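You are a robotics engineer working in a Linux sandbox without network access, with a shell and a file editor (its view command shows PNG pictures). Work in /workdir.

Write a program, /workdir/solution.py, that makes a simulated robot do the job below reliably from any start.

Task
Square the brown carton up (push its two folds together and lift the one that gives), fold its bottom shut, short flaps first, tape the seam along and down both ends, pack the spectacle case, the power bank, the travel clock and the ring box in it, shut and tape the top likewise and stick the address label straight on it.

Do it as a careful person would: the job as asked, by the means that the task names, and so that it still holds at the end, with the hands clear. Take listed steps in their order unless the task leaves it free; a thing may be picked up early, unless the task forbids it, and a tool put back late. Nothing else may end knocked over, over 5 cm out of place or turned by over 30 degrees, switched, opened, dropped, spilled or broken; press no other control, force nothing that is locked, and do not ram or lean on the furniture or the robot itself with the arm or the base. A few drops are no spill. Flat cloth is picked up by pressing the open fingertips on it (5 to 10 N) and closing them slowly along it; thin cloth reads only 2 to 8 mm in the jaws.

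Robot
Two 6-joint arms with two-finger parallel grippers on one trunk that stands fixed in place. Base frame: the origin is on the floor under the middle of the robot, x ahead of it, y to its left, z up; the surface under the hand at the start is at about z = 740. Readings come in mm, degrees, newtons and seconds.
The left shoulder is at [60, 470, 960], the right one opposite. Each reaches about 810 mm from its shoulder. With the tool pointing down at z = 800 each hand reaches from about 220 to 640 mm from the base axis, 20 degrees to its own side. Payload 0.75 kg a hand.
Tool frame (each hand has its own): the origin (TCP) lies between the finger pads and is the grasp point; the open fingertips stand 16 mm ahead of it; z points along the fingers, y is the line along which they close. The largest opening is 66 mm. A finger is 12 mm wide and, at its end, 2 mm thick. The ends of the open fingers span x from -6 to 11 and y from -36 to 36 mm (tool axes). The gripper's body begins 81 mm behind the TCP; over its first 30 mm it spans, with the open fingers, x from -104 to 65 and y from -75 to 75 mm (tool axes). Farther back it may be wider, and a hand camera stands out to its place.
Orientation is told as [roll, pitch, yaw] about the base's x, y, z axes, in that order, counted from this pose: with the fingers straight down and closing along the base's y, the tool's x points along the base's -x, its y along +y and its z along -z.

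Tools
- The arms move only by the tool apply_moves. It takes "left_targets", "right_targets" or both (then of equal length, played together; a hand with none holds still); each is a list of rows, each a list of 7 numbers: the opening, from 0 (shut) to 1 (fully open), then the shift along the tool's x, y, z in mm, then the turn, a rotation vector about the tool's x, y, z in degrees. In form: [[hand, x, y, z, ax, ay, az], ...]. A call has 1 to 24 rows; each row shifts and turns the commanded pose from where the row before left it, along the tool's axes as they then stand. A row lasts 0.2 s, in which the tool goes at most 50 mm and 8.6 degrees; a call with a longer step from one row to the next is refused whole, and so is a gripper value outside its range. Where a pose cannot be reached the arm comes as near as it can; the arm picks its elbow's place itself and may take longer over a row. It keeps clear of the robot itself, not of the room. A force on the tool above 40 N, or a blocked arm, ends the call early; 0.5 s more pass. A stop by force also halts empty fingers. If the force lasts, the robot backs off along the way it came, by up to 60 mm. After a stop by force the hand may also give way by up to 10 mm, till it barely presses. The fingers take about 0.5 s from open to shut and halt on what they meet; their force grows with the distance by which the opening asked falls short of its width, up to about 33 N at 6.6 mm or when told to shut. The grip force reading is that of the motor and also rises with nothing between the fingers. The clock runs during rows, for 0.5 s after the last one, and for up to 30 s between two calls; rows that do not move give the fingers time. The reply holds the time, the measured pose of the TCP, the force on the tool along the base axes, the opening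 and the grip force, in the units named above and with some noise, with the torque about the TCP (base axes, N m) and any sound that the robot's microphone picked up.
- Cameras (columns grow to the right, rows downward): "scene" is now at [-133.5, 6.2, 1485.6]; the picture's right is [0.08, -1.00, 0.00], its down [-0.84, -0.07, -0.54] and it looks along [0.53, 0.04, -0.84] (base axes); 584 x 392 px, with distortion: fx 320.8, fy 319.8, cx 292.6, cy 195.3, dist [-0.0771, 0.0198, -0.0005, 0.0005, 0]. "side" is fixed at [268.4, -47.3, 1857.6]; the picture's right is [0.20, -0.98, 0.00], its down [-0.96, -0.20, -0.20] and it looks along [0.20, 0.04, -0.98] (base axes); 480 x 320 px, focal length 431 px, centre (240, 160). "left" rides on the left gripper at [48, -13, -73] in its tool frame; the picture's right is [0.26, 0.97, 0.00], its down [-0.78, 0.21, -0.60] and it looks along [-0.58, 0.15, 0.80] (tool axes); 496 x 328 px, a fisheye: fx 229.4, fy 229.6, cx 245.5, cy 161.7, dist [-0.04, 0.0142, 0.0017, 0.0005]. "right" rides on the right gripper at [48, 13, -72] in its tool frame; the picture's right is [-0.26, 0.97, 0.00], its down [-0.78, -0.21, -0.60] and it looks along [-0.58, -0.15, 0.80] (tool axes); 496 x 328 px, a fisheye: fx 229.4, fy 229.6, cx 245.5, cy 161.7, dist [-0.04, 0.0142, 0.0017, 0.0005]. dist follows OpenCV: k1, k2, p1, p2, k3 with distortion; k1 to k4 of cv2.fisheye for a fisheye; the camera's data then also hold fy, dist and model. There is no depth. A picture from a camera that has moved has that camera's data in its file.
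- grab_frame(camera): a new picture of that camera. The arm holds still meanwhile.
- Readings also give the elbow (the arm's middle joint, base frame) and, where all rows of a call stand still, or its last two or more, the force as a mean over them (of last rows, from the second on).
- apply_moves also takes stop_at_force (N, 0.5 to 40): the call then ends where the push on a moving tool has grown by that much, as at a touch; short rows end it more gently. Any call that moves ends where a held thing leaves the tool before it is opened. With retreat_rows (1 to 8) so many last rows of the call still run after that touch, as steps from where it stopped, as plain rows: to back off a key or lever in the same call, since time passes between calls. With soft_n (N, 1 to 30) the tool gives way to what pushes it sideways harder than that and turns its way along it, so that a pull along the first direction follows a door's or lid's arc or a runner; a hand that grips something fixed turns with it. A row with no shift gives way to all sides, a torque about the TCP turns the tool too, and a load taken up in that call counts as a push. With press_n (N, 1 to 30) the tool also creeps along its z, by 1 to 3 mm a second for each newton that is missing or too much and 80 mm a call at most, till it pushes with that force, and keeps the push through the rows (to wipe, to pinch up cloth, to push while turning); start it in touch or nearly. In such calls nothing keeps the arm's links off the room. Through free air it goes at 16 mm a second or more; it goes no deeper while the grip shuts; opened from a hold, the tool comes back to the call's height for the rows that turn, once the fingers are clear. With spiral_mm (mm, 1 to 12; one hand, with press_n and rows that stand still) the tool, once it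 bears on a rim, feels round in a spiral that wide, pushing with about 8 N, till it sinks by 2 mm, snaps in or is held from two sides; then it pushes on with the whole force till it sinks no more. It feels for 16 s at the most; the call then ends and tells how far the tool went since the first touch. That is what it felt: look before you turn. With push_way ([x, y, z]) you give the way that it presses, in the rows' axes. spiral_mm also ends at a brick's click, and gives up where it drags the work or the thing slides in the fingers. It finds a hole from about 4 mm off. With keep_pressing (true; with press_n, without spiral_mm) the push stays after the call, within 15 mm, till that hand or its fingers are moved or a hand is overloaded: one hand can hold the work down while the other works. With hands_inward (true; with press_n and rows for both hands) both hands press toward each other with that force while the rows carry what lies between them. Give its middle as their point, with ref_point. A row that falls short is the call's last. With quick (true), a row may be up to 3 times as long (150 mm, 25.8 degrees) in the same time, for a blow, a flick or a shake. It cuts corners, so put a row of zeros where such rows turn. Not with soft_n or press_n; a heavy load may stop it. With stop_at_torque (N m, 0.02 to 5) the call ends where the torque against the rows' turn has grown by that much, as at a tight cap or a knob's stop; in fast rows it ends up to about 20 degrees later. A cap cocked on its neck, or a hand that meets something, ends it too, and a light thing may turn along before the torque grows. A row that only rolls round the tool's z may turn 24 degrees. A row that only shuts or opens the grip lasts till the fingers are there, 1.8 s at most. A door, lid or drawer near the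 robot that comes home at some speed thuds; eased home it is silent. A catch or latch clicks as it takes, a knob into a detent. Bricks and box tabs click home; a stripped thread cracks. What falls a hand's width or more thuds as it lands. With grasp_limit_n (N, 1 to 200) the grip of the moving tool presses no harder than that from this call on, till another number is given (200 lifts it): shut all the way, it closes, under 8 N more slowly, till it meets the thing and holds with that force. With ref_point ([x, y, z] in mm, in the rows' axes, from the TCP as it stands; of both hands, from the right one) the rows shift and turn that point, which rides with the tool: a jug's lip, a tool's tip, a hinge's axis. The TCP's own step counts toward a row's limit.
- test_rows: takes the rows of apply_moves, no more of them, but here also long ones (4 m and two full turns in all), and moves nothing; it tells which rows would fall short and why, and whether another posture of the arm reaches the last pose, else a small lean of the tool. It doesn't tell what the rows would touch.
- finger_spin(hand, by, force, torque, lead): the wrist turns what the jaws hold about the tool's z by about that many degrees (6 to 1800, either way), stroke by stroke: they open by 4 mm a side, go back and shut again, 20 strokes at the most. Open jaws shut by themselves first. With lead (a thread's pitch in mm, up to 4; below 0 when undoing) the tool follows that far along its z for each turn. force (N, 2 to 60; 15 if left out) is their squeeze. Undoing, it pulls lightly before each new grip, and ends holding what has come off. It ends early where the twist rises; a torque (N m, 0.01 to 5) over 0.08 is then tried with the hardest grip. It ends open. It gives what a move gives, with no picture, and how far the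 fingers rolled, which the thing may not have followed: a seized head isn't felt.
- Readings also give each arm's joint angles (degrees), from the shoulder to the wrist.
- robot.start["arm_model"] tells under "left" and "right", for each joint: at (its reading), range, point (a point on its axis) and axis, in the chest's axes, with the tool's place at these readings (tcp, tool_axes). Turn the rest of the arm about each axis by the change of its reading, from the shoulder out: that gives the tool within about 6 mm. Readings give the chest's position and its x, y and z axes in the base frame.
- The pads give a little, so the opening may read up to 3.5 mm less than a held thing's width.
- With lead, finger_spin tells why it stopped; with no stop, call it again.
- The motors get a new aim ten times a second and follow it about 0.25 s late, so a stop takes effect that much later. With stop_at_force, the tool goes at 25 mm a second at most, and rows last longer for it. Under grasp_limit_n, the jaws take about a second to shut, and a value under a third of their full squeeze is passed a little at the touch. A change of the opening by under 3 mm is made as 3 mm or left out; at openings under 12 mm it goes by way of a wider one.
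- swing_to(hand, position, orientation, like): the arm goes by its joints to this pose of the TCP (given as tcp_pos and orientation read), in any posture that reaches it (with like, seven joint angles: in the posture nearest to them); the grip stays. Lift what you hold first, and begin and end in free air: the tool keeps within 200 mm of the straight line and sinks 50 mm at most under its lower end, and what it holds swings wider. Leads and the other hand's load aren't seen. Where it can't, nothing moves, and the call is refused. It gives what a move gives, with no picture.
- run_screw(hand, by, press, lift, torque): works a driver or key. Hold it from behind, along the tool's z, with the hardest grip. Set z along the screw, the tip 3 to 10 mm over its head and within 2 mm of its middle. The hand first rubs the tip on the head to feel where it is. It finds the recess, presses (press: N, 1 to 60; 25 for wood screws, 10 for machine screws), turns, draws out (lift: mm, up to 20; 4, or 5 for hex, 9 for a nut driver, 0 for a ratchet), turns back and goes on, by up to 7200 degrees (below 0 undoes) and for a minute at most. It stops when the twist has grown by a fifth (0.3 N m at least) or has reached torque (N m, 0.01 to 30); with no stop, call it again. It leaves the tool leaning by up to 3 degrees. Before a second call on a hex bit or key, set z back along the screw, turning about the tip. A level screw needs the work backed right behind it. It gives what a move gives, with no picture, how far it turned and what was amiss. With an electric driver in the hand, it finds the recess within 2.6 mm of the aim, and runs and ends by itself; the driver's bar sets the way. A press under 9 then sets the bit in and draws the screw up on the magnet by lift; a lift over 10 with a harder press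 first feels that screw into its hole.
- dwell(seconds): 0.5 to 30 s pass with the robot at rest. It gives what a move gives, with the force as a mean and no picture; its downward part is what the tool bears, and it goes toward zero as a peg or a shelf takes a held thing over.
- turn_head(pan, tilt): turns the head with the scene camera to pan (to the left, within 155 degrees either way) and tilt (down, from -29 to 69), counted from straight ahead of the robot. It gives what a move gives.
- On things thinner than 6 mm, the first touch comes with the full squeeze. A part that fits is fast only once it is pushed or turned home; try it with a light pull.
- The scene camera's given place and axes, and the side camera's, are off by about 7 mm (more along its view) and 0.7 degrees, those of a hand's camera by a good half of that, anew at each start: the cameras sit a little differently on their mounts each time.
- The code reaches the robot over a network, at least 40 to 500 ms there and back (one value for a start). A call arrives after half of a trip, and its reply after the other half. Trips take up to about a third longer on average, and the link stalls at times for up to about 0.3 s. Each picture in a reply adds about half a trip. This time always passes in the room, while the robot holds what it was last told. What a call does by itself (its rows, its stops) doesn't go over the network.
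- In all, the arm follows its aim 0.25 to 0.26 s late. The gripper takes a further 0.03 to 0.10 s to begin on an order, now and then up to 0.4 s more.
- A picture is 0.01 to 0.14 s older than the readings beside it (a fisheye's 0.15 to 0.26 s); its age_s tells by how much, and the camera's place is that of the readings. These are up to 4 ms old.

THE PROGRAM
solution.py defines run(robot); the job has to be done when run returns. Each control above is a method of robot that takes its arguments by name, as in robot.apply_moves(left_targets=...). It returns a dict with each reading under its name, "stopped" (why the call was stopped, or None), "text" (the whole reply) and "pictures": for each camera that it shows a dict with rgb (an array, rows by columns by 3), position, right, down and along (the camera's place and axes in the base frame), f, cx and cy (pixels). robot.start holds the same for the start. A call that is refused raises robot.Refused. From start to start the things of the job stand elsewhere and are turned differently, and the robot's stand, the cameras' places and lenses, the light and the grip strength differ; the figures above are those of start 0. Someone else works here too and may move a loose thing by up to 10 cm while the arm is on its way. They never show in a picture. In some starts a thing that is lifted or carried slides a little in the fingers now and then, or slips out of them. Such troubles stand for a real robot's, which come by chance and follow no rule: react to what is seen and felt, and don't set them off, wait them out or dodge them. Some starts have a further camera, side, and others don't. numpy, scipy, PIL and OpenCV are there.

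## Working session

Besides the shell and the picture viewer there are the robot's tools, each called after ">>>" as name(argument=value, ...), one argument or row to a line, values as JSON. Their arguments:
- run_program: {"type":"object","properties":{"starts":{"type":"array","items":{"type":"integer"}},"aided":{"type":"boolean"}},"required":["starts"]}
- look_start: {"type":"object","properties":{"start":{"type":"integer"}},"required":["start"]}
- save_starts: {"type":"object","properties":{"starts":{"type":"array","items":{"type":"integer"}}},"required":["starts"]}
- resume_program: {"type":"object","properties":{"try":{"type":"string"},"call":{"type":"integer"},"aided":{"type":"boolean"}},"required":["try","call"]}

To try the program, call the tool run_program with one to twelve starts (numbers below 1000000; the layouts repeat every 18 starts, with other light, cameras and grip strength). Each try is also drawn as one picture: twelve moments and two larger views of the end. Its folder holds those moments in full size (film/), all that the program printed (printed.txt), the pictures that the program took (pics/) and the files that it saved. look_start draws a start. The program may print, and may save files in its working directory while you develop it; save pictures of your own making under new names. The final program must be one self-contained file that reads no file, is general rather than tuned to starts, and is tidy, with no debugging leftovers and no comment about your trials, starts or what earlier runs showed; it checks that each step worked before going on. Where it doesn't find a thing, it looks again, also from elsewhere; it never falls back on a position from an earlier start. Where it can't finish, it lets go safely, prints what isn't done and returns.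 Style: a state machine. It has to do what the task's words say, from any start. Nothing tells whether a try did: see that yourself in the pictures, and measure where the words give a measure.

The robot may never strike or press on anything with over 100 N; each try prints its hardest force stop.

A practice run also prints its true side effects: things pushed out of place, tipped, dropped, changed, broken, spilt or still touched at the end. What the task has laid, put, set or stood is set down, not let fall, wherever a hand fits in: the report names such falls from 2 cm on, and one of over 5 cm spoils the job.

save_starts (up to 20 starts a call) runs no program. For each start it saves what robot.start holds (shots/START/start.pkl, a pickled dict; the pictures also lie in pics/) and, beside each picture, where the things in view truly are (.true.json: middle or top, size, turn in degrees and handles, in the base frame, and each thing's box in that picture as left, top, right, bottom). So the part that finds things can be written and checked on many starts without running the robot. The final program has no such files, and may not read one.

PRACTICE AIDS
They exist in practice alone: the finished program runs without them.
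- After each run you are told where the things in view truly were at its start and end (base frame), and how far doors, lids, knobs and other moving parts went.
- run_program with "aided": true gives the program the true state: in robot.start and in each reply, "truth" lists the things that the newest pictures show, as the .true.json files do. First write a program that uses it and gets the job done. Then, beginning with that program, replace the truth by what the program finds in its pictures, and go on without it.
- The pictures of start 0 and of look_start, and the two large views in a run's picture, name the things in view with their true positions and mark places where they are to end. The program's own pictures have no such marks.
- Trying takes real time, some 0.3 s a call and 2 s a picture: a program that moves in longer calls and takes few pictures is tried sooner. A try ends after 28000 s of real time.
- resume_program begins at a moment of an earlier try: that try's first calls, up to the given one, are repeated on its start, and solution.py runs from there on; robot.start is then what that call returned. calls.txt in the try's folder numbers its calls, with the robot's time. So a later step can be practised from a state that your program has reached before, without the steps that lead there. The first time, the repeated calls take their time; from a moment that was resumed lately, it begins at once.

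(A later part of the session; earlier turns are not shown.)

```bash
cd /workdir; cat src/carry.py src/fold.py src/gun.py src/tape.py src/goods.py src/job.py
```

```text
BENCH = (390.0, -52.0, 150.0)
OPEN_GROUND = (500.0, -10.0, 0.0)
STAND = (335.0, -10.0, 92.0)
PACKING = (370.0, -15.0, 160.0)


def pinch(frame, side, end, lean, flip, back=0.0):
    """A hand on the short flap at one side and end of the carton, leaning in the flap's plane."""
    sn, cs = sincos(lean)
    way = vec(0, sn, -end * cs)
    return frame @ hand(vec(122 * side, np.clip(-0.5 * lean, -16, 16), 97 * end) - back * way, way, flip * X)


def plan_carry(body, frames, end):
    """The best way for each hand to pinch a short flap and follow it through these frames, and the room left."""
    paths, rooms = {}, []
    for name, side in SIDE.items():
        options = []
        for lean in (0, -12, 12, -22, 22, -32, 32, -40):
            for flip in (1, -1):
                grasp = (side, end, lean, flip)
                path = [pinch(frames[0], *grasp, 62)] + [pinch(F, *grasp) for F in frames]
                path.append(shifted(path[-1], 55 * Z) if frames[-1][2, 2] ** 2 > 0.5 else pinch(frames[-1], *grasp, 62))
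                options.append((min(body.rate(name, path), 25) - abs(lean) / 10, path, lean, flip))
        room, paths[name], *rest = max(options, key=lambda option: option[0])
        rooms.append((round(room), *rest))
    print('  rooms', rooms)
    return paths, min(rooms)[0]


def stand_frames(carton, place):
    """The lying carton's way up onto its top flaps at a place."""
    start = carton.frame
    frames = [start, shifted(start, 30 * Z)]
    for share, rise in ((0.2, 66), (0.4, 86), (0.6, 92), (0.8, 84), (1.0, 62), (1.0, 46)):
        middle = carton.middle[:2] + min(1.0, 1.5 * share) * (vec(*place[:2]) - carton.middle[:2])
        heading = carton.yaw + share ** 2 * (place[2] - 90 - carton.yaw)
        frames.append(pose((*middle, TABLE + 89 + rise), rot(Z, heading) @ rot(Y, 90 * share) @ np.column_stack([Y, Z, X])))
    return frames


def slide_frames(carton, place):
    """The carton's way to another place, just above the table."""
    start, goal = carton.frame, Carton(carton.stance, *place, carton.shear).frame
    return [start] + [shifted(blend(start, goal, share), 15 * Z) for share in (0, 0.33, 0.67, 1)] + [shifted(goal, -Z)]


def carry(body, paths):
    """Pinches both short flaps, takes the carton along and lets it go."""
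    for arm in body.arms.values():
        arm.carry()
    body.move(speed=60, settle=2, **{name: path[1] for name, path in paths.items()})
    body.move(grip=0, rest=5, **{name: path[1] for name, path in paths.items()})
    try:
        if min(body.left.width, body.right.width) < 0.5:
            raise Failed("a hand missed its flap")
        body.move(speed=60, turn=20, **{name: path[2:-2] for name, path in paths.items()})
        body.move(speed=25, settle=2.5, **{name: path[-2] for name, path in paths.items()})
        print('  held', body.left.width, body.right.width)
    finally:
        body.move(grip=0.6, rest=4, **{name: arm.goal for name, arm in body.arms.items()})
    body.move(speed=60, **{name: path[-1] for name, path in paths.items()})


class Flip:
    """Both open hands press the long walls between them and turn the carton end over end."""

    GRIP, SIDES = -17.0, {"left": -1, "right": 1}
    STAGES = ((0, 0, 0), (0, 0, 25), (15, 0.15, 55), (45, 0.4, 85), (90, 0.7, 85), (135, 0.9, 75), (165, 1, 10),
              (180, 1, -30), (180, 1, -50.5))

    def __init__(self, body, carton):
        self.body, self.stages = body, []
        start = apply(carton.frame, self.GRIP * Z)
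        for turn, share, rise in self.STAGES:
            place = start + np.r_[share * (PACKING[:2] - start[:2]), rise]
            axes = rot(Z, carton.yaw + share * (PACKING[2] - carton.yaw)) @ rot(Y, turn)
            self.stages.append((pose(place, axes) @ pose(-self.GRIP * Z), 9 * sincos(turn)[1]))

    def hands(self, stage, out=0.0, up=0.0):
        frame, (sn, cs) = self.stages[stage][0], sincos(self.stages[stage][1])
        return {name: shifted(frame @ hand((0, side * (89 + out), self.GRIP), (0, -side * cs, -sn), -side * X, (1, 0, 18)), up * Z)
                for name, side in self.SIDES.items()}

    def hover(self):
        for arm in self.body.arms.values():
            arm.carry(contact=(1, 0, 17))
        poses = [self.hands(0, 25, 40)] + [self.hands(stage) for stage in range(len(self.stages))]
        self.body.travel(grip=1, **{name: [p[name] for p in poses] for name in SIDE})

    def press(self, stage, force, **options):
        for name, side in self.SIDES.items():
            self.body.arms[name].push = -side * force * self.stages[stage][0][:3, 1]
        self.body.move(**self.hands(stage), **options)

    def turn(self, rep):
        body, last = self.body, len(self.stages) - 1
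        body.move(speed=40, settle=2, **self.hands(0, 10))
        self.press(0, 0, speed=15)
        self.press(0, 13, rest=4); rep('grip')
        for stage in range(1, last):
            self.press(stage, 13, speed=50, turn=25, rest=0); rep(stage)
        self.press(last, 13, speed=10); rep('down')
        self.press(last, 0, rest=3)
        body.move(speed=30, rest=0, **self.hands(last, 8, 4))
        body.move(speed=80, **self.hands(last, 25, 90))
class ShortFold:
    """Both shut hands fold the short flaps in, so far that they stay level."""

    STAGES, HOLD = ((2, 0), (50, 3), (100, 6), (146, 9)), 15

    def __init__(self, body, carton):
        self.body, self.rim = body, carton.rim

    def at(self, name, angle, out=0.0, up=0.0):
        side, (sn, cs) = SIDE[name], sincos(angle)
        way = vec(-side * np.interp(angle, (120, 165), (0.25, -0.05)), -0.58, -1)
        return self.rim @ hand((side * (122 - 50 * sn + 4 * cs + out), -45, 50 * cs + 4 * sn - 3 + up), way, X)

    def push(self, name, angle):
        sn, cs = sincos(angle)
        return self.rim[:3, :3] @ vec(-SIDE[name] * cs, 0, -sn)

    def arc(self, first, last):
        return {name: [self.at(name, angle) for angle in np.linspace(first, last, 8)] for name in SIDE}

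    def hover(self):
        for arm in self.body.arms.values():
            arm.carry()
        arc = self.arc(0, self.STAGES[-1][0])
        self.body.travel(grip=0, **{name: [self.at(name, -10, 18, 55)] + arc[name] for name in SIDE})

    def fold(self, rep):
        """Folds the flaps, holds them for a while and tells how far the hands fell short."""
        body, done = self.body, -10
        body.move(settle=2, speed=60, **{name: self.at(name, -10, 18) for name in SIDE})
        for angle, force in self.STAGES:
            for name, arm in body.arms.items():
                arm.push = force * self.push(name, (done + angle) / 2)
            body.move(speed=45, rest=1, **self.arc(done, angle)); rep(angle)
            done = angle
        ways = {name: self.push(name, done) for name in SIDE}
        for name, arm in body.arms.items():
            arm.push = force * ways[name]
        body.move(rest=3, **self.arc(done, done))
        body.bear(force + 8, **ways)
        body.wait(self.HOLD); rep('held')
        short = max(body.arms[name].lag() @ way for name, way in ways.items())
        body.left.push = body.right.push = np.zeros(3)
        body.move(speed=55, rest=0, **self.arc(done, 35))
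        body.move(speed=80, **{name: self.at(name, 10, 18, 55) for name in SIDE})
        return short


class LongFold(ShortFold):
    """Both shut hands press the long flaps down on the short ones until they stay half shut."""

    STAGES, HOLD = ((2, 0), (25, 5), (50, 7), (70, 8), (90, 10)), 10

    def at(self, name, angle, out=0.0, up=0.0):
        side, (sn, cs) = -SIDE[name], sincos(angle)
        way = vec(-0.7, 0.7, -1) if name == "left" else vec(0, -0.84, -1)
        return self.rim @ hand((20, side * (87 - 65 * sn + 4 * cs + out), 65 * cs + 4 * sn + up), way, np.cross(Z, way))

    def push(self, name, angle):
        sn, cs = sincos(angle)
        return self.rim[:3, :3] @ vec(0, SIDE[name] * cs, -sn)
GUN = [(pose((0, 0, 0)), vec(63.5, 11, 16))] + prism(pose((127, 27, 0)), 54.5, 24.5)
GUN_GRIP = pose((45, 0, 0), aim((1, 0, -1), (0, -1, 0)))


def gun_view(body, picture):
    red, yellow, _ = against_card(body, picture)
    return picture, ramp(red + yellow, -0.05, 0.25)


def gun_lying(x, y, yaw):
    return pose((x, y, TABLE + 29), rot(Z, yaw))


def see_gun(body, camera, guess=None):
    """Where the tape gun lies: the middle of its handle and the way to its nose."""
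    view = gun_view(body, body.look(camera))
    if guess is None:
        red = view[0], ramp(against_card(body, view[0])[0], 0.3, 0.55)
        guess = locate(red, GUN[:1] + prism(pose((127, 27, 0)), 36, 1, 3), TABLE + 45, range(0, 360, 6),
                       PLAN[..., 1] < -150)[:3]
    reaches = (8, 5, 3, 3) if camera == "scene" else (24, 12, 6, 3)
    fit = Fit(lambda x: (placed(gun_lying(*x), GUN), None), [view], guess, (10, 10, 5), reaches)
    print('  gun', camera, fit.x.round(1), '%.2f/%d' % (fit.share, fit.agreed))
    if fit.share < 0.4:
        raise Failed("the tape gun is not where it should be")
    return fit.x


def lay_gun(body, place):
    """Puts the gun back where it was taken."""
    down = gun_lying(*place) @ inv(body.grasp)
    body.travel(rate=35, right=[shifted(down, 110 * Z), down])
    body.move(right=shifted(down, 16 * Z), speed=50, settle=2.5)
    body.move(right=shifted(down, -1 * Z), speed=8)
    body.right.carry()
    body.jaws("right", body.right.grip, 3)
    body.jaws("right", 0.8, 4)
    body.move(right=shifted(down, 90 * Z), speed=60)
ROLLER = vec(232, -31, 0)
GUN_PARTS = [vec((-64, 0, 0), (64, 0, 0)).repeat(8, 0) + 16 * np.tile(CORNERS, (2, 1)),
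             vec(127, 27, 0) + CORNERS * (50, 50, 27), vec(210, -20, 0) + CORNERS * (34, 24, 29)]


def gun_at(rim, x, z, lean, y=0.0):
    """The gun with its roller at a place on the seam's plane and its handle leaning ahead."""
    sn, cs = sincos(lean)
    nose = vec(-sn, 0, -cs)
    return rim @ pose((x, y, z), np.column_stack([nose, np.cross(Y, nose), Y])) @ pose(-ROLLER)


class Taping:
    """The left hand keeps the flaps and the carton down while the right one rolls the gun along the seam."""

    def __init__(self, body, carton):
        self.body, self.rim, self.off = body, carton.rim, 0.0
        self.width, self.heard = body.right.width, []

    def gun(self, x, z, lean):
        return gun_at(self.rim, x, z, lean, self.off) @ inv(self.body.grasp)

    def astride(self, up):
        return self.rim @ hand((78, 0, 4.5 + up), slope(180, 70), -Y)

    def beside(self, up):
        return self.rim @ hand((45, -68 - 0.3 * up, 4.5 + up), slope(90, 69), X)

    def along(self, x, z):
        return self.rim[:3, :3] @ vec(x, 0, z)

    def roller(self):
        """Where the roller is read to be, and how far the gun's twist in the jaws has taken it from there."""
        arm = self.body.right
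        gun = inv(self.rim) @ arm.T @ self.body.grasp
        back = gun[:3, 1] * -np.sign(arm.push @ self.rim[:3, :3] @ gun[:3, 1])
        return apply(gun, ROLLER)[::2], 12.5 * max(0.0, arm.width - self.width) * back[::2]

    def roll(self, *places, push=(0, 0), speed=30, rest=1):
        """Rolls through these places with this push, which the left hand answers."""
        body = self.body
        body.right.push, body.left.push = self.along(*push), self.along(-0.7 * push[0], -16)
        body.move(left=body.left.goal, right=[self.gun(*place) for place in places], speed=speed, turn=20, rest=rest)
        self.heard += re.findall("rip|snap", " ".join(re.findall("heard:.*", body.robot.last["text"])))
        print('#%d'%body.robot.n,np.round(places[-1]),push,*np.round(self.roller()),'L',(self.rim[:3,:3].T@body.left.lag()).round(),*self.heard);self.heard=[]

    def wall(self, side, lean, heights):
        """Presses the roller on an end wall and rolls it through these heights, feeling for the wall all the way."""
        x, slack = side * 136.5, 0.0
        for z, force in [(heights[0], f) for f in (4, 8)] + [(z, 8) for z in heights]:
            self.roll((x, z + slack, lean), push=(-side * force, 0), speed=20, rest=2)
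            read, twist = self.roller()
            x, slack = read[0], slack + 0.7 * (z - read[1] - twist[1])
            if abs(x + twist[0] - side * 136.5) > 16:
                raise Failed("the roller did not meet the wall")

    def hold(self):
        body = self.body
        body.left.carry()
        body.travel(grip={"left": 1}, left=[self.astride(75), self.astride(0)])
        body.move(left=self.astride(50), speed=60, settle=2)
        for up, force in ((30, 3), (12, 7), (0, 11), (0, 16)):
            body.left.push = -force * Z
            body.move(left=self.astride(up), speed=25, rest=1)

    def step_aside(self):
        body = self.body
        body.left.push = np.zeros(3)
        body.move(left=[self.astride(0), self.astride(25), shifted(self.astride(40), 20 * self.rim[:3, 0] - 90 * self.rim[:3, 1]),
                        self.beside(35), self.beside(8)], speed=70, turn=40)
        body.move(left=self.beside(0), speed=10, rest=0)
        body.left.push = -15 * Z
        body.move(left=self.beside(0), rest=4)
class Good:
    """A thing to pack: its shape, the colour that tells it, how it is held and its slot in the carton."""

    def __init__(self, name, half, radius, colour, hold, slot):
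        self.name, self.half, self.colour = name, vec(*half), colour
        self.boxes = [(np.eye(4), self.half - 0.55 * radius * (1 - axis)) for axis in np.eye(3)]
        self.turns = range(0, 360, 90 if half[0] == half[1] else 180)
        along, height, tilt, flip = hold
        self.grip = hand((along, 0, height), slope(0, 90 - tilt), flip * Y, (0, 0, 0))
        self.slot = pose((slot[0], 0, slot[1] + half[2] - 52.5), rot(Z, slot[2]))

    def view(self, body, picture):
        return picture, self.colour(*against_card(body, picture))

    def lying(self, x, y, yaw):
        return pose((x, y, TABLE + self.half[2]), rot(Z, yaw))


def blue(red, yellow, light):
    return ramp(-yellow, 0.38, 0.55) * ramp(-red, 0.1, 0.25)


def black(red, yellow, light):
    return ramp(-red - yellow, 0.32, 0.44) * ramp(yellow, -0.62, -0.5) * ramp(-light, -0.1, 0.2)


def red_and_white(red, yellow, light):
    return np.maximum(ramp(red, 0.15, 0.35) * ramp(yellow, -0.62, -0.5), ramp(light, 0.1, 0.3) * ramp(-yellow, 0.1, 0.2))


def purple(red, yellow, light):
    return ramp(-yellow, 0.42, 0.65) * ramp(red, -0.1, 0.05)


GOODS = (Good("spectacle case", (72.5, 27, 17), 10, blue, (24, 10, 25, 1), (11, 4, 90)),
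         Good("power bank", (46, 22, 11), 5, black, (-10, 11, 25, -1), (-67, 8, 180)),
         Good("travel clock", (27.5, 27.5, 13), 5, red_and_white, (-8, 10, 12, -1), (72, 8, 0)),
         Good("ring box", (25, 25, 17), 4, purple, (0, 10, 15, 1), (8, 38, 180)))
ON_TABLE = (np.abs(PLAN - (470, 150)) < (240, 490)).all(2)


def see_good(body, good, picture, near=None):
    """Where a thing lies on the table, as x, y and yaw; None if the picture does not show it."""
    view = good.view(body, picture)
    allowed = ON_TABLE if near is None else np.linalg.norm(PLAN - near[:2], axis=2) < 125
    *start, contrast = locate(view, good.boxes[:1], TABLE + 1.5 * good.half[2], range(0, good.turns[1], 10), allowed)
    reaches = (4, 3, 3) if picture.camera == "scene" else (16, 8, 4, 3)
    fit = Fit(lambda x: (placed(good.lying(*x), good.boxes), None), [view], start, (6, 6, 12), reaches)
    print('  %s' % good.name[:5], picture.camera, fit.x.round(1), '%.2f %.2f/%d' % (contrast, fit.share, fit.agreed))
    return fit.x if contrast > 0.3 else None
class Job:
    """The state machine: each state is a method that does one step, checks it and names the next state."""

    def __init__(self, robot):
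        self.body = Body(robot)
        self.carton = self.found = None
        self.tries = collections.Counter()

    def find(self, expected=None, **doubts):
        """Takes the hands away and looks for the carton."""
        self.carton = expected or self.carton
        self.body.obstacles["carton"] = self.carton.bounds()
        world(self.body, self.carton)
        self.body.withdraw()
        self.carton = see_carton(self.body, self.carton, **doubts)
        return self.carton

    def confirm(self):
        """Makes sure that the carton has stayed where it was while the hands came to it."""
        seen = see_carton(self.body, self.carton)
        if distance(seen.frame, self.carton.frame) > 14:
            self.carton = seen
            raise Failed("the carton was moved")

    def start(self):
        body = self.body
        body.robot.turn_head(pan=0, tilt=50)
        body.obstacles["table"] = pose((500, 0, 770)), vec(500, 700, 60)
        body.joints({name: REST for name in SIDE})
        for name in SIDE:
            body.swing(name, REST)
        self.carton = Carton(LYING, *calibrate(body), 2)
        del body.obstacles["table"]
        self.found = self.find()
        return "square"

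    def square(self):
        carton = self.carton
        if carton.shear > 78:
            return "stand"
        way = Squaring(self.body, carton, self.found, self.tries["square"] - 1)
        way.hover()
        self.confirm()
        self.find((crack if way.flat else bend)(self.body, way, REP(self)), shear=12)
        return "square"

    def move_carton(self, frames, end, result, least=-99):
        paths, room = plan_carry(self.body, frames, end)
        if room < least:
            return False
        self.body.travel(grip=1, **paths)
        self.confirm()
        carry(self.body, paths)
        self.find(result, shear=5)
        return True

    def stand(self):
        carton = self.carton
        there = np.linalg.norm(carton.x[:3] - OPEN_GROUND) < 25
        if self.move_carton(stand_frames(carton, STAND), -1, Carton(INVERTED, *STAND, 90), -99 if there else 12):
            return "bench"
        self.move_carton(slide_frames(carton, OPEN_GROUND), -1, Carton(LYING, *OPEN_GROUND, carton.shear))
        return "stand"

    def bench(self):
        carton = self.carton
        if np.abs((carton.x[:3] - BENCH) / (20, 20, 7)).max() < 1:
            return "fold_short"
        self.move_carton(slide_frames(carton, BENCH), 1, Carton(carton.stance, *BENCH, carton.shear))
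        return "bench"

    def fold_short(self):
        way = ShortFold(self.body, self.carton)
        way.hover()
        self.confirm()
        print('short', way.fold(REP(self, 'held')))
        self.find(self.carton.with_flaps(0, 87), shear=3, flaps=3)
        return "fold_long"

    def fold_long(self):
        way = LongFold(self.body, self.carton)
        way.hover()
        self.confirm()
        print('long', way.fold(REP(self, 'held')))
        self.find(self.carton.with_flaps(53, 88), shear=3, flaps=8)
        return "tape"

    def flip(self):
        way = Flip(self.body, self.carton)
        way.hover()
        self.confirm()
        way.turn(REP(self))
        self.find(Carton(UPRIGHT, *PACKING), shear=1, flaps=3)
        return "pack"
```

```bash
cd /workdir; cat src/dbg.py; echo ----; cat src/e31.py; echo ----; cat src/e35.py; echo ----; cat src/e36.py; echo ---; cat mock.py; echo; echo ---; cat vis.py
```

```text
import pickle, glob, os, json
np.set_printoptions(precision=1, suppress=True, linewidth=200)
class Spy:
    def __init__(s, robot):
        s.r = robot; s.start = robot.start; s.Refused = robot.Refused; s.n = 0; s.t = robot.start['t']
        s.truth = robot.start.get('truth'); s.log = []; s.pics = []
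    def __getattr__(s, k):
        f = getattr(s.r, k)
        def g(**a):
            r = f(**a); s.n += 1; s.t = r.get('t', s.t); s.truth = r.get('truth', s.truth); s.last = r
            for line in r['text'].split('\n'):
                if any(w in line.split(':')[0] for w in ('sound', 'hear', 'micro', 'note')) and 'rip' not in line: print('   !!', line[:70])
            s.log.append((s.n, k, a, {x: v for x, v in r.items() if x not in ('pictures', 'truth')} | {n: dict(command=m.command, goal=m.q_goal - m.offset, lead=m.lead, load=m.load, trim=m.trim.copy()) for n, m in s.b.arms.items()})); pickle.dump(s.log[-1], open('log.pkl', 'ab'))
            if k == 'grab_frame': s.pics.append((s.n, a['camera'], r['pictures'][a['camera']], s.truth))
            return r
        return g
def T_(spy, name):
    for t in spy.truth or []:
        if t['name'] == name or t['name'] == 'brown carton ' + name: return t
def freeze(o):
    if isinstance(o,dict): return {k:freeze(v) for k,v in o.items()}
    if isinstance(o,(list,tuple)): return type(o)(freeze(v) for v in o)
    if type(o).__name__ in globals() and hasattr(o,'__dict__') and not isinstance(o,np.ndarray): return {'__c':type(o).__name__,**{k:freeze(v) for k,v in o.__dict__.items() if k not in('robot','body','left','right')}}
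    return o
def thaw(o,into=None):
    if isinstance(o,dict):
        d={k:thaw(v) for k,v in o.items() if k!='__c'}
        if '__c' not in o: return d
        x=into or object.__new__(globals()[o['__c']]);x.__dict__.update(d);return x
    return type(o)(thaw(v) for v in o) if isinstance(o,(list,tuple)) else o
def restore(j,c):
    b=j.body;fresh=dict(b.obstacles);thaw(c['job'],j);thaw(c['body'],b);b.left,b.right=b.arms['left'],b.arms['right'];b.obstacles.update(fresh);j.tries=collections.Counter(j.tries);b.card={k:v if np.ndim(v) else vec(.21,v,4.86) for k,v in b.card.items()}
def save(j,name):
    b=j.body;spy=b.robot;b.update(spy.dwell(seconds=0.5))
    pickle.dump(dict(t=spy.t,n=spy.n,job=freeze(j),body=freeze(b),name=name,tcp=spy.last['right_tcp_pos']+spy.last['left_tcp_pos']),open('k_%s_%d.pkl'%(name,spy.n),'wb'))
    print('==',name,'call',spy.n,'t%d'%spy.t,*tr(b))
def begin(robot):
    spy=Spy(robot);j=Job(spy);spy.b=j.body
    if type(robot).__name__=='Mock': robot.body=j.body
    if spy.t==0: return j,'start'
    best=None
    for f in [robot.file] if type(robot).__name__=='Mock' else sorted(glob.glob('/workdir/runs/*/k_*.pkl'),reverse=True):
        try: c=pickle.load(open(f,'rb'))
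        except Exception: continue
        d=abs(c['t']-spy.t)+np.linalg.norm(np.subtract(c['tcp'],list(robot.start['right_tcp_pos'])+list(robot.start['left_tcp_pos'])))
        if best is None or d<best[0]-.05: best=(d,f,c)
    d,f,c=best;assert d<14,'NO CHECKPOINT';restore(j,c);spy.n=c['n'];j.body.update(robot.start);world(j.body,j.carton)
    print('resumed',f[14:],round(d,1));return j,c['name']
def steps(j,state,until,most=14):
    for _ in range(most):
        if state in until.split() or not hasattr(j,state): break
        j.tries[state]+=1
        try: state=getattr(j,state)()
        except Failed as e: print('FAILED',state,e,'call',j.body.robot.n);return
        save(j,state)
    return state
def REP(j,*look,show=0): return reporter(j.body,look,show)
def true_flat(truth):
    t={t['name'][13:]:t for t in truth if t['name'].startswith('brown')}
    yaw=t['inside']['yaw'];return np.r_[vec(*t['inside']['top'][:2])+rot(Z,yaw+90)[:2,:2]@vec(45,-85),yaw+90]
def tr(b):
    d={t['name'][13:]:t for t in b.robot.truth or [] if t['name'].startswith('brown')};c=T_(b.robot,'brown carton')
    return ' '.join('%g'%d[k]['now'] for k in ('left wall','right wall') if k in d)[:5],c and (np.round(c['centre']).astype(int).tolist(),round(c['yaw']),round(c['tilt']))
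def reporter(b,look=(),show=True):
    def rep(s):
        if s in look: b.look('scene')
        if show or s in look: print('#%d'%b.robot.n,s if isinstance(s,str) else round(s),*['%s F%s'%(a.lag().round().astype(int),a.force.round().astype(int)) for a in b.arms.values()],*(tr(b) if s in look else()))
    return rep
def world(b,c):
    if type(b.robot.r).__name__=='Mock': b.robot.r.world=c.boxes()
def gaze(b,n,target,eye,ignore=()):
    a=b.arms[n];P=Picture(b.robot.start['pictures'][n]) if 0 else None
    C=vec(48,13*-SIDE[n],-72.5);d=unit(vec(-.72,0,.7));target=vec(*target);w=unit(target-eye);opts=[]
    for k in range(0,360,20):
        R=aim(w,rot(w,k)@np.cross(w,vec(.3,.5,.8)))@aim(unit(vec(-.35,.12*SIDE[n],.93)),Y).T;T=pose(eye-R@C,R);opts.append((min(b.rate(n,[T],ignore),20)-T[2,2],k,T))
    r,k,T=max(opts,key=lambda o:o[0]);print('gaze',round(r));b.travel(grip={n:1},**{n:T});return b.look(n)
----
def run(robot):
    j,s=begin(robot);b=j.body;L,R=b.left,b.right;c=j.carton
    x=see_gun(b,'scene');G=gun_lying(*x)@GUN_GRIP;print(T_(b.robot,'red tape gun'))
    b.travel(right=[shifted(G,90*Z),G],grip=1);x=see_gun(b,'right',x);G=gun_lying(*x)@GUN_GRIP
    b.move(right=shifted(G,40*Z),speed=60);b.look('right')
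    b.move(right=G,speed=40,settle=1.5);b.look('right')
    print(b.jaws('right',0,6));b.look('right');b.grasp=inv(GUN_GRIP)
    R.carry(4,apply(b.grasp,(105,8,0)),[apply(b.grasp,p) for p in GUN_PARTS],apply(b.grasp,ROLLER))
    b.move(right=shifted(G,40*Z),speed=25);b.move(right=shifted(G,120*Z),speed=50);print(R.lag(),R.force);b.look('right')
    P=lambda *a:gun_at(c.rim,*a)@GUN_GRIP
    b.travel(right=[P(-175,-40,0),P(-130,10,0),P(110,10,10),P(130,0,65),P(130,-60,65)],rate=35);print(R.lag(),R.force);b.look('right');b.look('scene')
    save(j,'gun')
----
def peek(b,n,c,side):
    gaze(b,n,apply(c.rim,(side*124,0,-25)),apply(c.rim,(side*250,0,110)))
def run(robot):
    j,s=begin(robot);b=j.body;L,R=b.left,b.right;c=j.carton;w=Taping(b,c);w.off=0;R.contact=apply(b.grasp,ROLLER)
    w.roll((-150,-52,-20),(-137,-52,-20),speed=15)
    w.wall(-1,-20,(-54,-30,-14,-3))
    w.roll((-136,4,-20),speed=20)
    w.roll((-131,12,-12),(-121,13,0),(-113,10,5),speed=20)
    x=-113
    for _ in range(3):
        if w.roller()[0][0]>-116: break
        x+=-112-w.roller()[0][0];w.roll((x,10,5),speed=20,rest=2)
    else: return
    w.roll((x,12,5),push=(0,-10),rest=3)
    if w.roller()[0][0]<-122: return
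    w.roll((-20,13,8),push=(.5,-10))
    w.step_aside()
    w.roll((120,13,12),push=(0,-10),rest=2);save(j,'edge')
    w.roll((121,13,25),speed=15)
    w.roll((130,10,45),(134,1,60),(132,-7,60),speed=20)
    w.wall(1,60,(-8,-22,-38,-54));b.look('scene');save(j,'down')
    for l,x in((44,134),(34,137),(26,141),(18,144)): w.roll((x,-52,l),push=(-3,0))
    w.roll((165,-52,18))
    w.roll((185,-30,18),(190,60,16))
    L.push=np.zeros(3);b.move(left=[w.beside(0),w.beside(60)],speed=50);b.obstacles['carton']=c.with_flaps(90,90).bounds();b.withdraw('left')
    R.held=[apply(b.grasp,p) for p in GUN_PARTS];b.look('right');lay_gun(b,(463.8,-442.7,50.6))
    peek(b,'right',c,-1);j.find(c.with_flaps(90,90));save(j,'flip')
----
def run(robot):
    j,s=begin(robot);b=j.body;steps(j,s,'pack')
---
"""Kinematic stand-in for the robot: python3 mock.py [start]  (runs solution.py, flat-shaded pictures of robot.world)"""
import sys,pickle,numpy as np
G={};exec(compile(open('/workdir/solution.py').read(),'solution.py','exec'),G);globals().update({k:v for k,v in G.items() if not k.startswith('__')})
class Mock:
    class Refused(Exception): pass
    mock=True
    def __init__(s,n):
        s.start=pickle.load(open(f'/workdir/shots/{n}/start.pkl','rb'));s.t=0;s.calls=0
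        import json;s.start['truth']=json.load(open(f'/workdir/shots/{n}/pics/000_scene.true.json'))
        if isinstance(s.start['truth'],dict): s.start['truth']=[v for v in s.start['truth'].values() if isinstance(v,list)][0]
        s.K={n:Kinematics(n) for n in SIDE};s.q={n:np.delete(s.start[n+'_joint angles'],2) for n in SIDE};s.cmd={n:s.K[n].fk(s.q[n]) for n in SIDE};s.qc=dict(s.q);s.w={n:66. for n in SIDE}
        s.M={n:inv(s.cmd[n])@Picture(s.start['pictures'][n]).T for n in SIDE};s.scene=Picture(s.start['pictures']['scene']).T
        s.world=placed(lying(*true_flat(s.start['truth']),2),carton_plates(2));s.least={}
    def resume(s,f):
        c=s.ck=pickle.load(open(f,'rb'));s.t=c['t'];s.file=f;c['arms']=c['body']['arms']
        for n in SIDE: a=c['arms'][n];s.q[n]=a['angles'].copy();s.qc[n]=s.q[n].copy();s.cmd[n]=a['command'].copy();s.w[n]=a['width']
        s.turn_head(0,50);s.start.update(s.reply()|{'pictures':s.start['pictures']})
    def others(s):
        if not hasattr(s,'things'):
            s.things={};t={x['name']:x for x in s.start['truth']};g=t.get('red tape gun',dict(handles=[(400,-480,769)],yaw=50));s.gun=pose(g['handles'][0],rot(Z,g['yaw']))
        G=s.body.right.T@s.body.grasp if s.body.right.weight>3 else s.gun
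        return s.things|dict(handle=(placed(G,GUN[:1]),(170,60,52)),roll=(placed(G,GUN[1:]),(170,105,40)),hub=(placed(G,prism(pose((127,27,0)),36,26,3)),(170,60,52)))
    def reply(s):
        r=dict(t=s.t,stopped=None,text='',pictures={});s.calls+=1
        for n in SIDE:
            T=s.K[n].fk(s.q[n]);r.update({n+'_tcp_pos':T[:3,3].tolist(),n+'_orientation':to_rpy(T[:3,:3]),n+'_joint angles':np.insert(s.q[n],2,0),n+'_width':s.w[n],n+'_contact_force':[0,0,0],n+'_grip_force':0})
        return r
    def goto(s,n,near):
        q=s.K[n].ik(s.cmd[n],near)[0];a=getattr(s,'body',None) and s.body.arms[n];tau=s.K[n].effort(q,[(a.contact,a.load),(a.middle,a.weight*Z)] if a else []);band=PLAY+RUB*abs(tau);rest=q-GIVE*tau;s.qc[n]=q;s.q[n]=np.clip(s.q[n],rest-band,rest+band)
    def apply_moves(s,**a):
        for n in SIDE:
            rows=a.get(n+'_targets',[]);assert len(rows)<=24
            for r in rows:
                assert 0<=r[0]<=1 and np.linalg.norm(r[1:4])<=50 and np.linalg.norm(r[4:])<=8.6
                s.cmd[n]=s.cmd[n]@pose(r[1:4],from_rotvec(r[4:]));s.goto(n,s.qc[n]);s.w[n]=max(66*r[0],getattr(s,'held',2.5))
        s.t+=.2*max(len(a.get(n+'_targets',[])) for n in SIDE)+.5;return s.reply()
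    def swing_to(s,hand,position,orientation,like):
        s.cmd[hand]=pose(position,from_rpy(orientation));s.goto(hand,np.delete(like,2));s.t+=3;return s.reply()
    def dwell(s,seconds): assert .5<=seconds<=30;s.t+=seconds;return s.reply()
    def turn_head(s,pan,tilt):
        s.scene=pose((-125,0,1490),rot(Z,pan)@rot(Y,tilt)@np.column_stack([-Y,-Z,X]));return s.reply()
    def grab_frame(s,camera):
        d=dict(s.start['pictures'][camera]);T=s.scene if camera=='scene' else s.K[camera].fk(s.q[camera])@s.M[camera]
        d.update(position=T[:3,3],right=T[:3,0],down=T[:3,1],along=T[:3,2]);P=Picture(d)
        if hasattr(s,'ck'):
            if camera=='scene': T=T@s.ck['body']['head']
            else: a=s.ck['arms'][camera];T=s.K[camera].fk(s.q[camera]+a['offset'])@s.M[camera]@a['mount']
            P.T=T
        v,u=np.indices(P.clear.shape);hit=np.isfinite(depth(s.world,T[:3,3],P.rays(np.c_[u.ravel(),v.ravel()]))).reshape(u.shape)
        im=np.where(hit[...,None],(160,130,85),(85,66,56)).astype(float)
        if hasattr(s,'ck'): im[...,2]*=np.exp(np.log(136/91)-np.ravel(s.ck['body']['card'][camera])[:2][-1])
        far=depth(s.world,T[:3,3],P.rays(np.c_[u.ravel(),v.ravel()]))
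        for boxes,col in getattr(s,'others',dict)().values():
            d2=depth(boxes,T[:3,3],P.rays(np.c_[u.ravel(),v.ravel()]));im[(d2<far).reshape(u.shape)]=col;far=np.minimum(far,d2)
        im=im.astype('uint8')
        if camera in SIDE:
            for sd in(-1,1): hide(P,apply(s.K[camera].fk(s.q[camera]),finger_points(s.w[camera]-3,sd)-Z),0)
            im[P.clear==0]=25
        d['rgb']=cv2.GaussianBlur(im,(0,0),.8);s.calls+=1
        return dict(pictures={camera:d},text='')
if __name__=='__main__':
    import os;os.makedirs('/tmp/mk',exist_ok=True);os.chdir('/tmp/mk')
    import glob
    m=Mock(int(sys.argv[1].split('start')[-1])%18)
    if sys.argv[2:]: m.resume(glob.glob('/workdir/runs/%s*/k_*_%s.pkl'%(sys.argv[1],sys.argv[2]))[0])
    G['run'](m);print('mock done t=%.0f calls=%d'%(m.t,m.calls))

---
import os,sys;sys.argv[0].startswith("lg") or os.path.exists("/workdir/v/m.png") and os.remove("/workdir/v/m.png")
import dev;from dev import *
import pickle,glob,json,os
dev.load(*open('/workdir/parts.txt').read().split(),'dbg');globals().update({k:v for k,v in vars(dev).items() if not k.startswith('_')})
from lg import load as loadlog
class Replay:
    """A robot that serves the saved pictures of a run: use(call) before looking."""
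    def __init__(s,run,ck=None):
        s.dir=glob.glob('/workdir/runs/%s*'%run)[0];s.log=loadlog(run);s.grabs=[i for i,l in enumerate(s.log) if l[1]=='grab_frame']
        fs=sorted(glob.glob(s.dir+'/pics/*.png'),key=lambda f:int(os.path.basename(f).split('_')[0]));s.files=fs[-len(s.grabs):]
        s.c=pickle.load(open(sorted(glob.glob('/workdir/runs/%s*/k_*.pkl'%(ck or run)))[0],'rb'));s.start=[l[3] for l in s.log if l[1]!='grab_frame'][0]
        s.j=Job(s);restore(s.j,s.c);s.b=s.j.body
    def use(s,k):
        s.k=k;prior=[l[3] for l in s.log[:s.grabs[k]] if l[1]!='grab_frame']
        if prior: s.now=prior[-1];s.b.update(s.now)
        return s.b
    def dwell(s,seconds): return s.now
    def grab_frame(s,camera):
        f=s.files[s.k];assert camera in f,f;d=json.load(open(f[:-4]+'.json'));d['rgb']=cv2.imread(f)[...,::-1].copy()
        d.update(getattr(s,'lens',{}).get(camera,{}));return dict(pictures={camera:d})
def overlay(P,boxes,box=None,k=3,like=None):
    im=P.rgb[...,::-1].copy() if like is None else np.dstack([(like*255).astype('uint8')]*3)
    im=(255*(im/255.)**.7).astype('uint8');im[P.clear==0]//=2;im=cv2.resize(im,None,fx=k,fy=k,interpolation=cv2.INTER_CUBIC)
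    for p in outline(P,boxes,4)[2]: cv2.circle(im,tuple(np.round((p+.5)*k-.5).astype(int)),1,(0,0,255),-1)
    return im if box is None else im[box[2]*k:box[3]*k,box[0]*k:box[1]*k]
```

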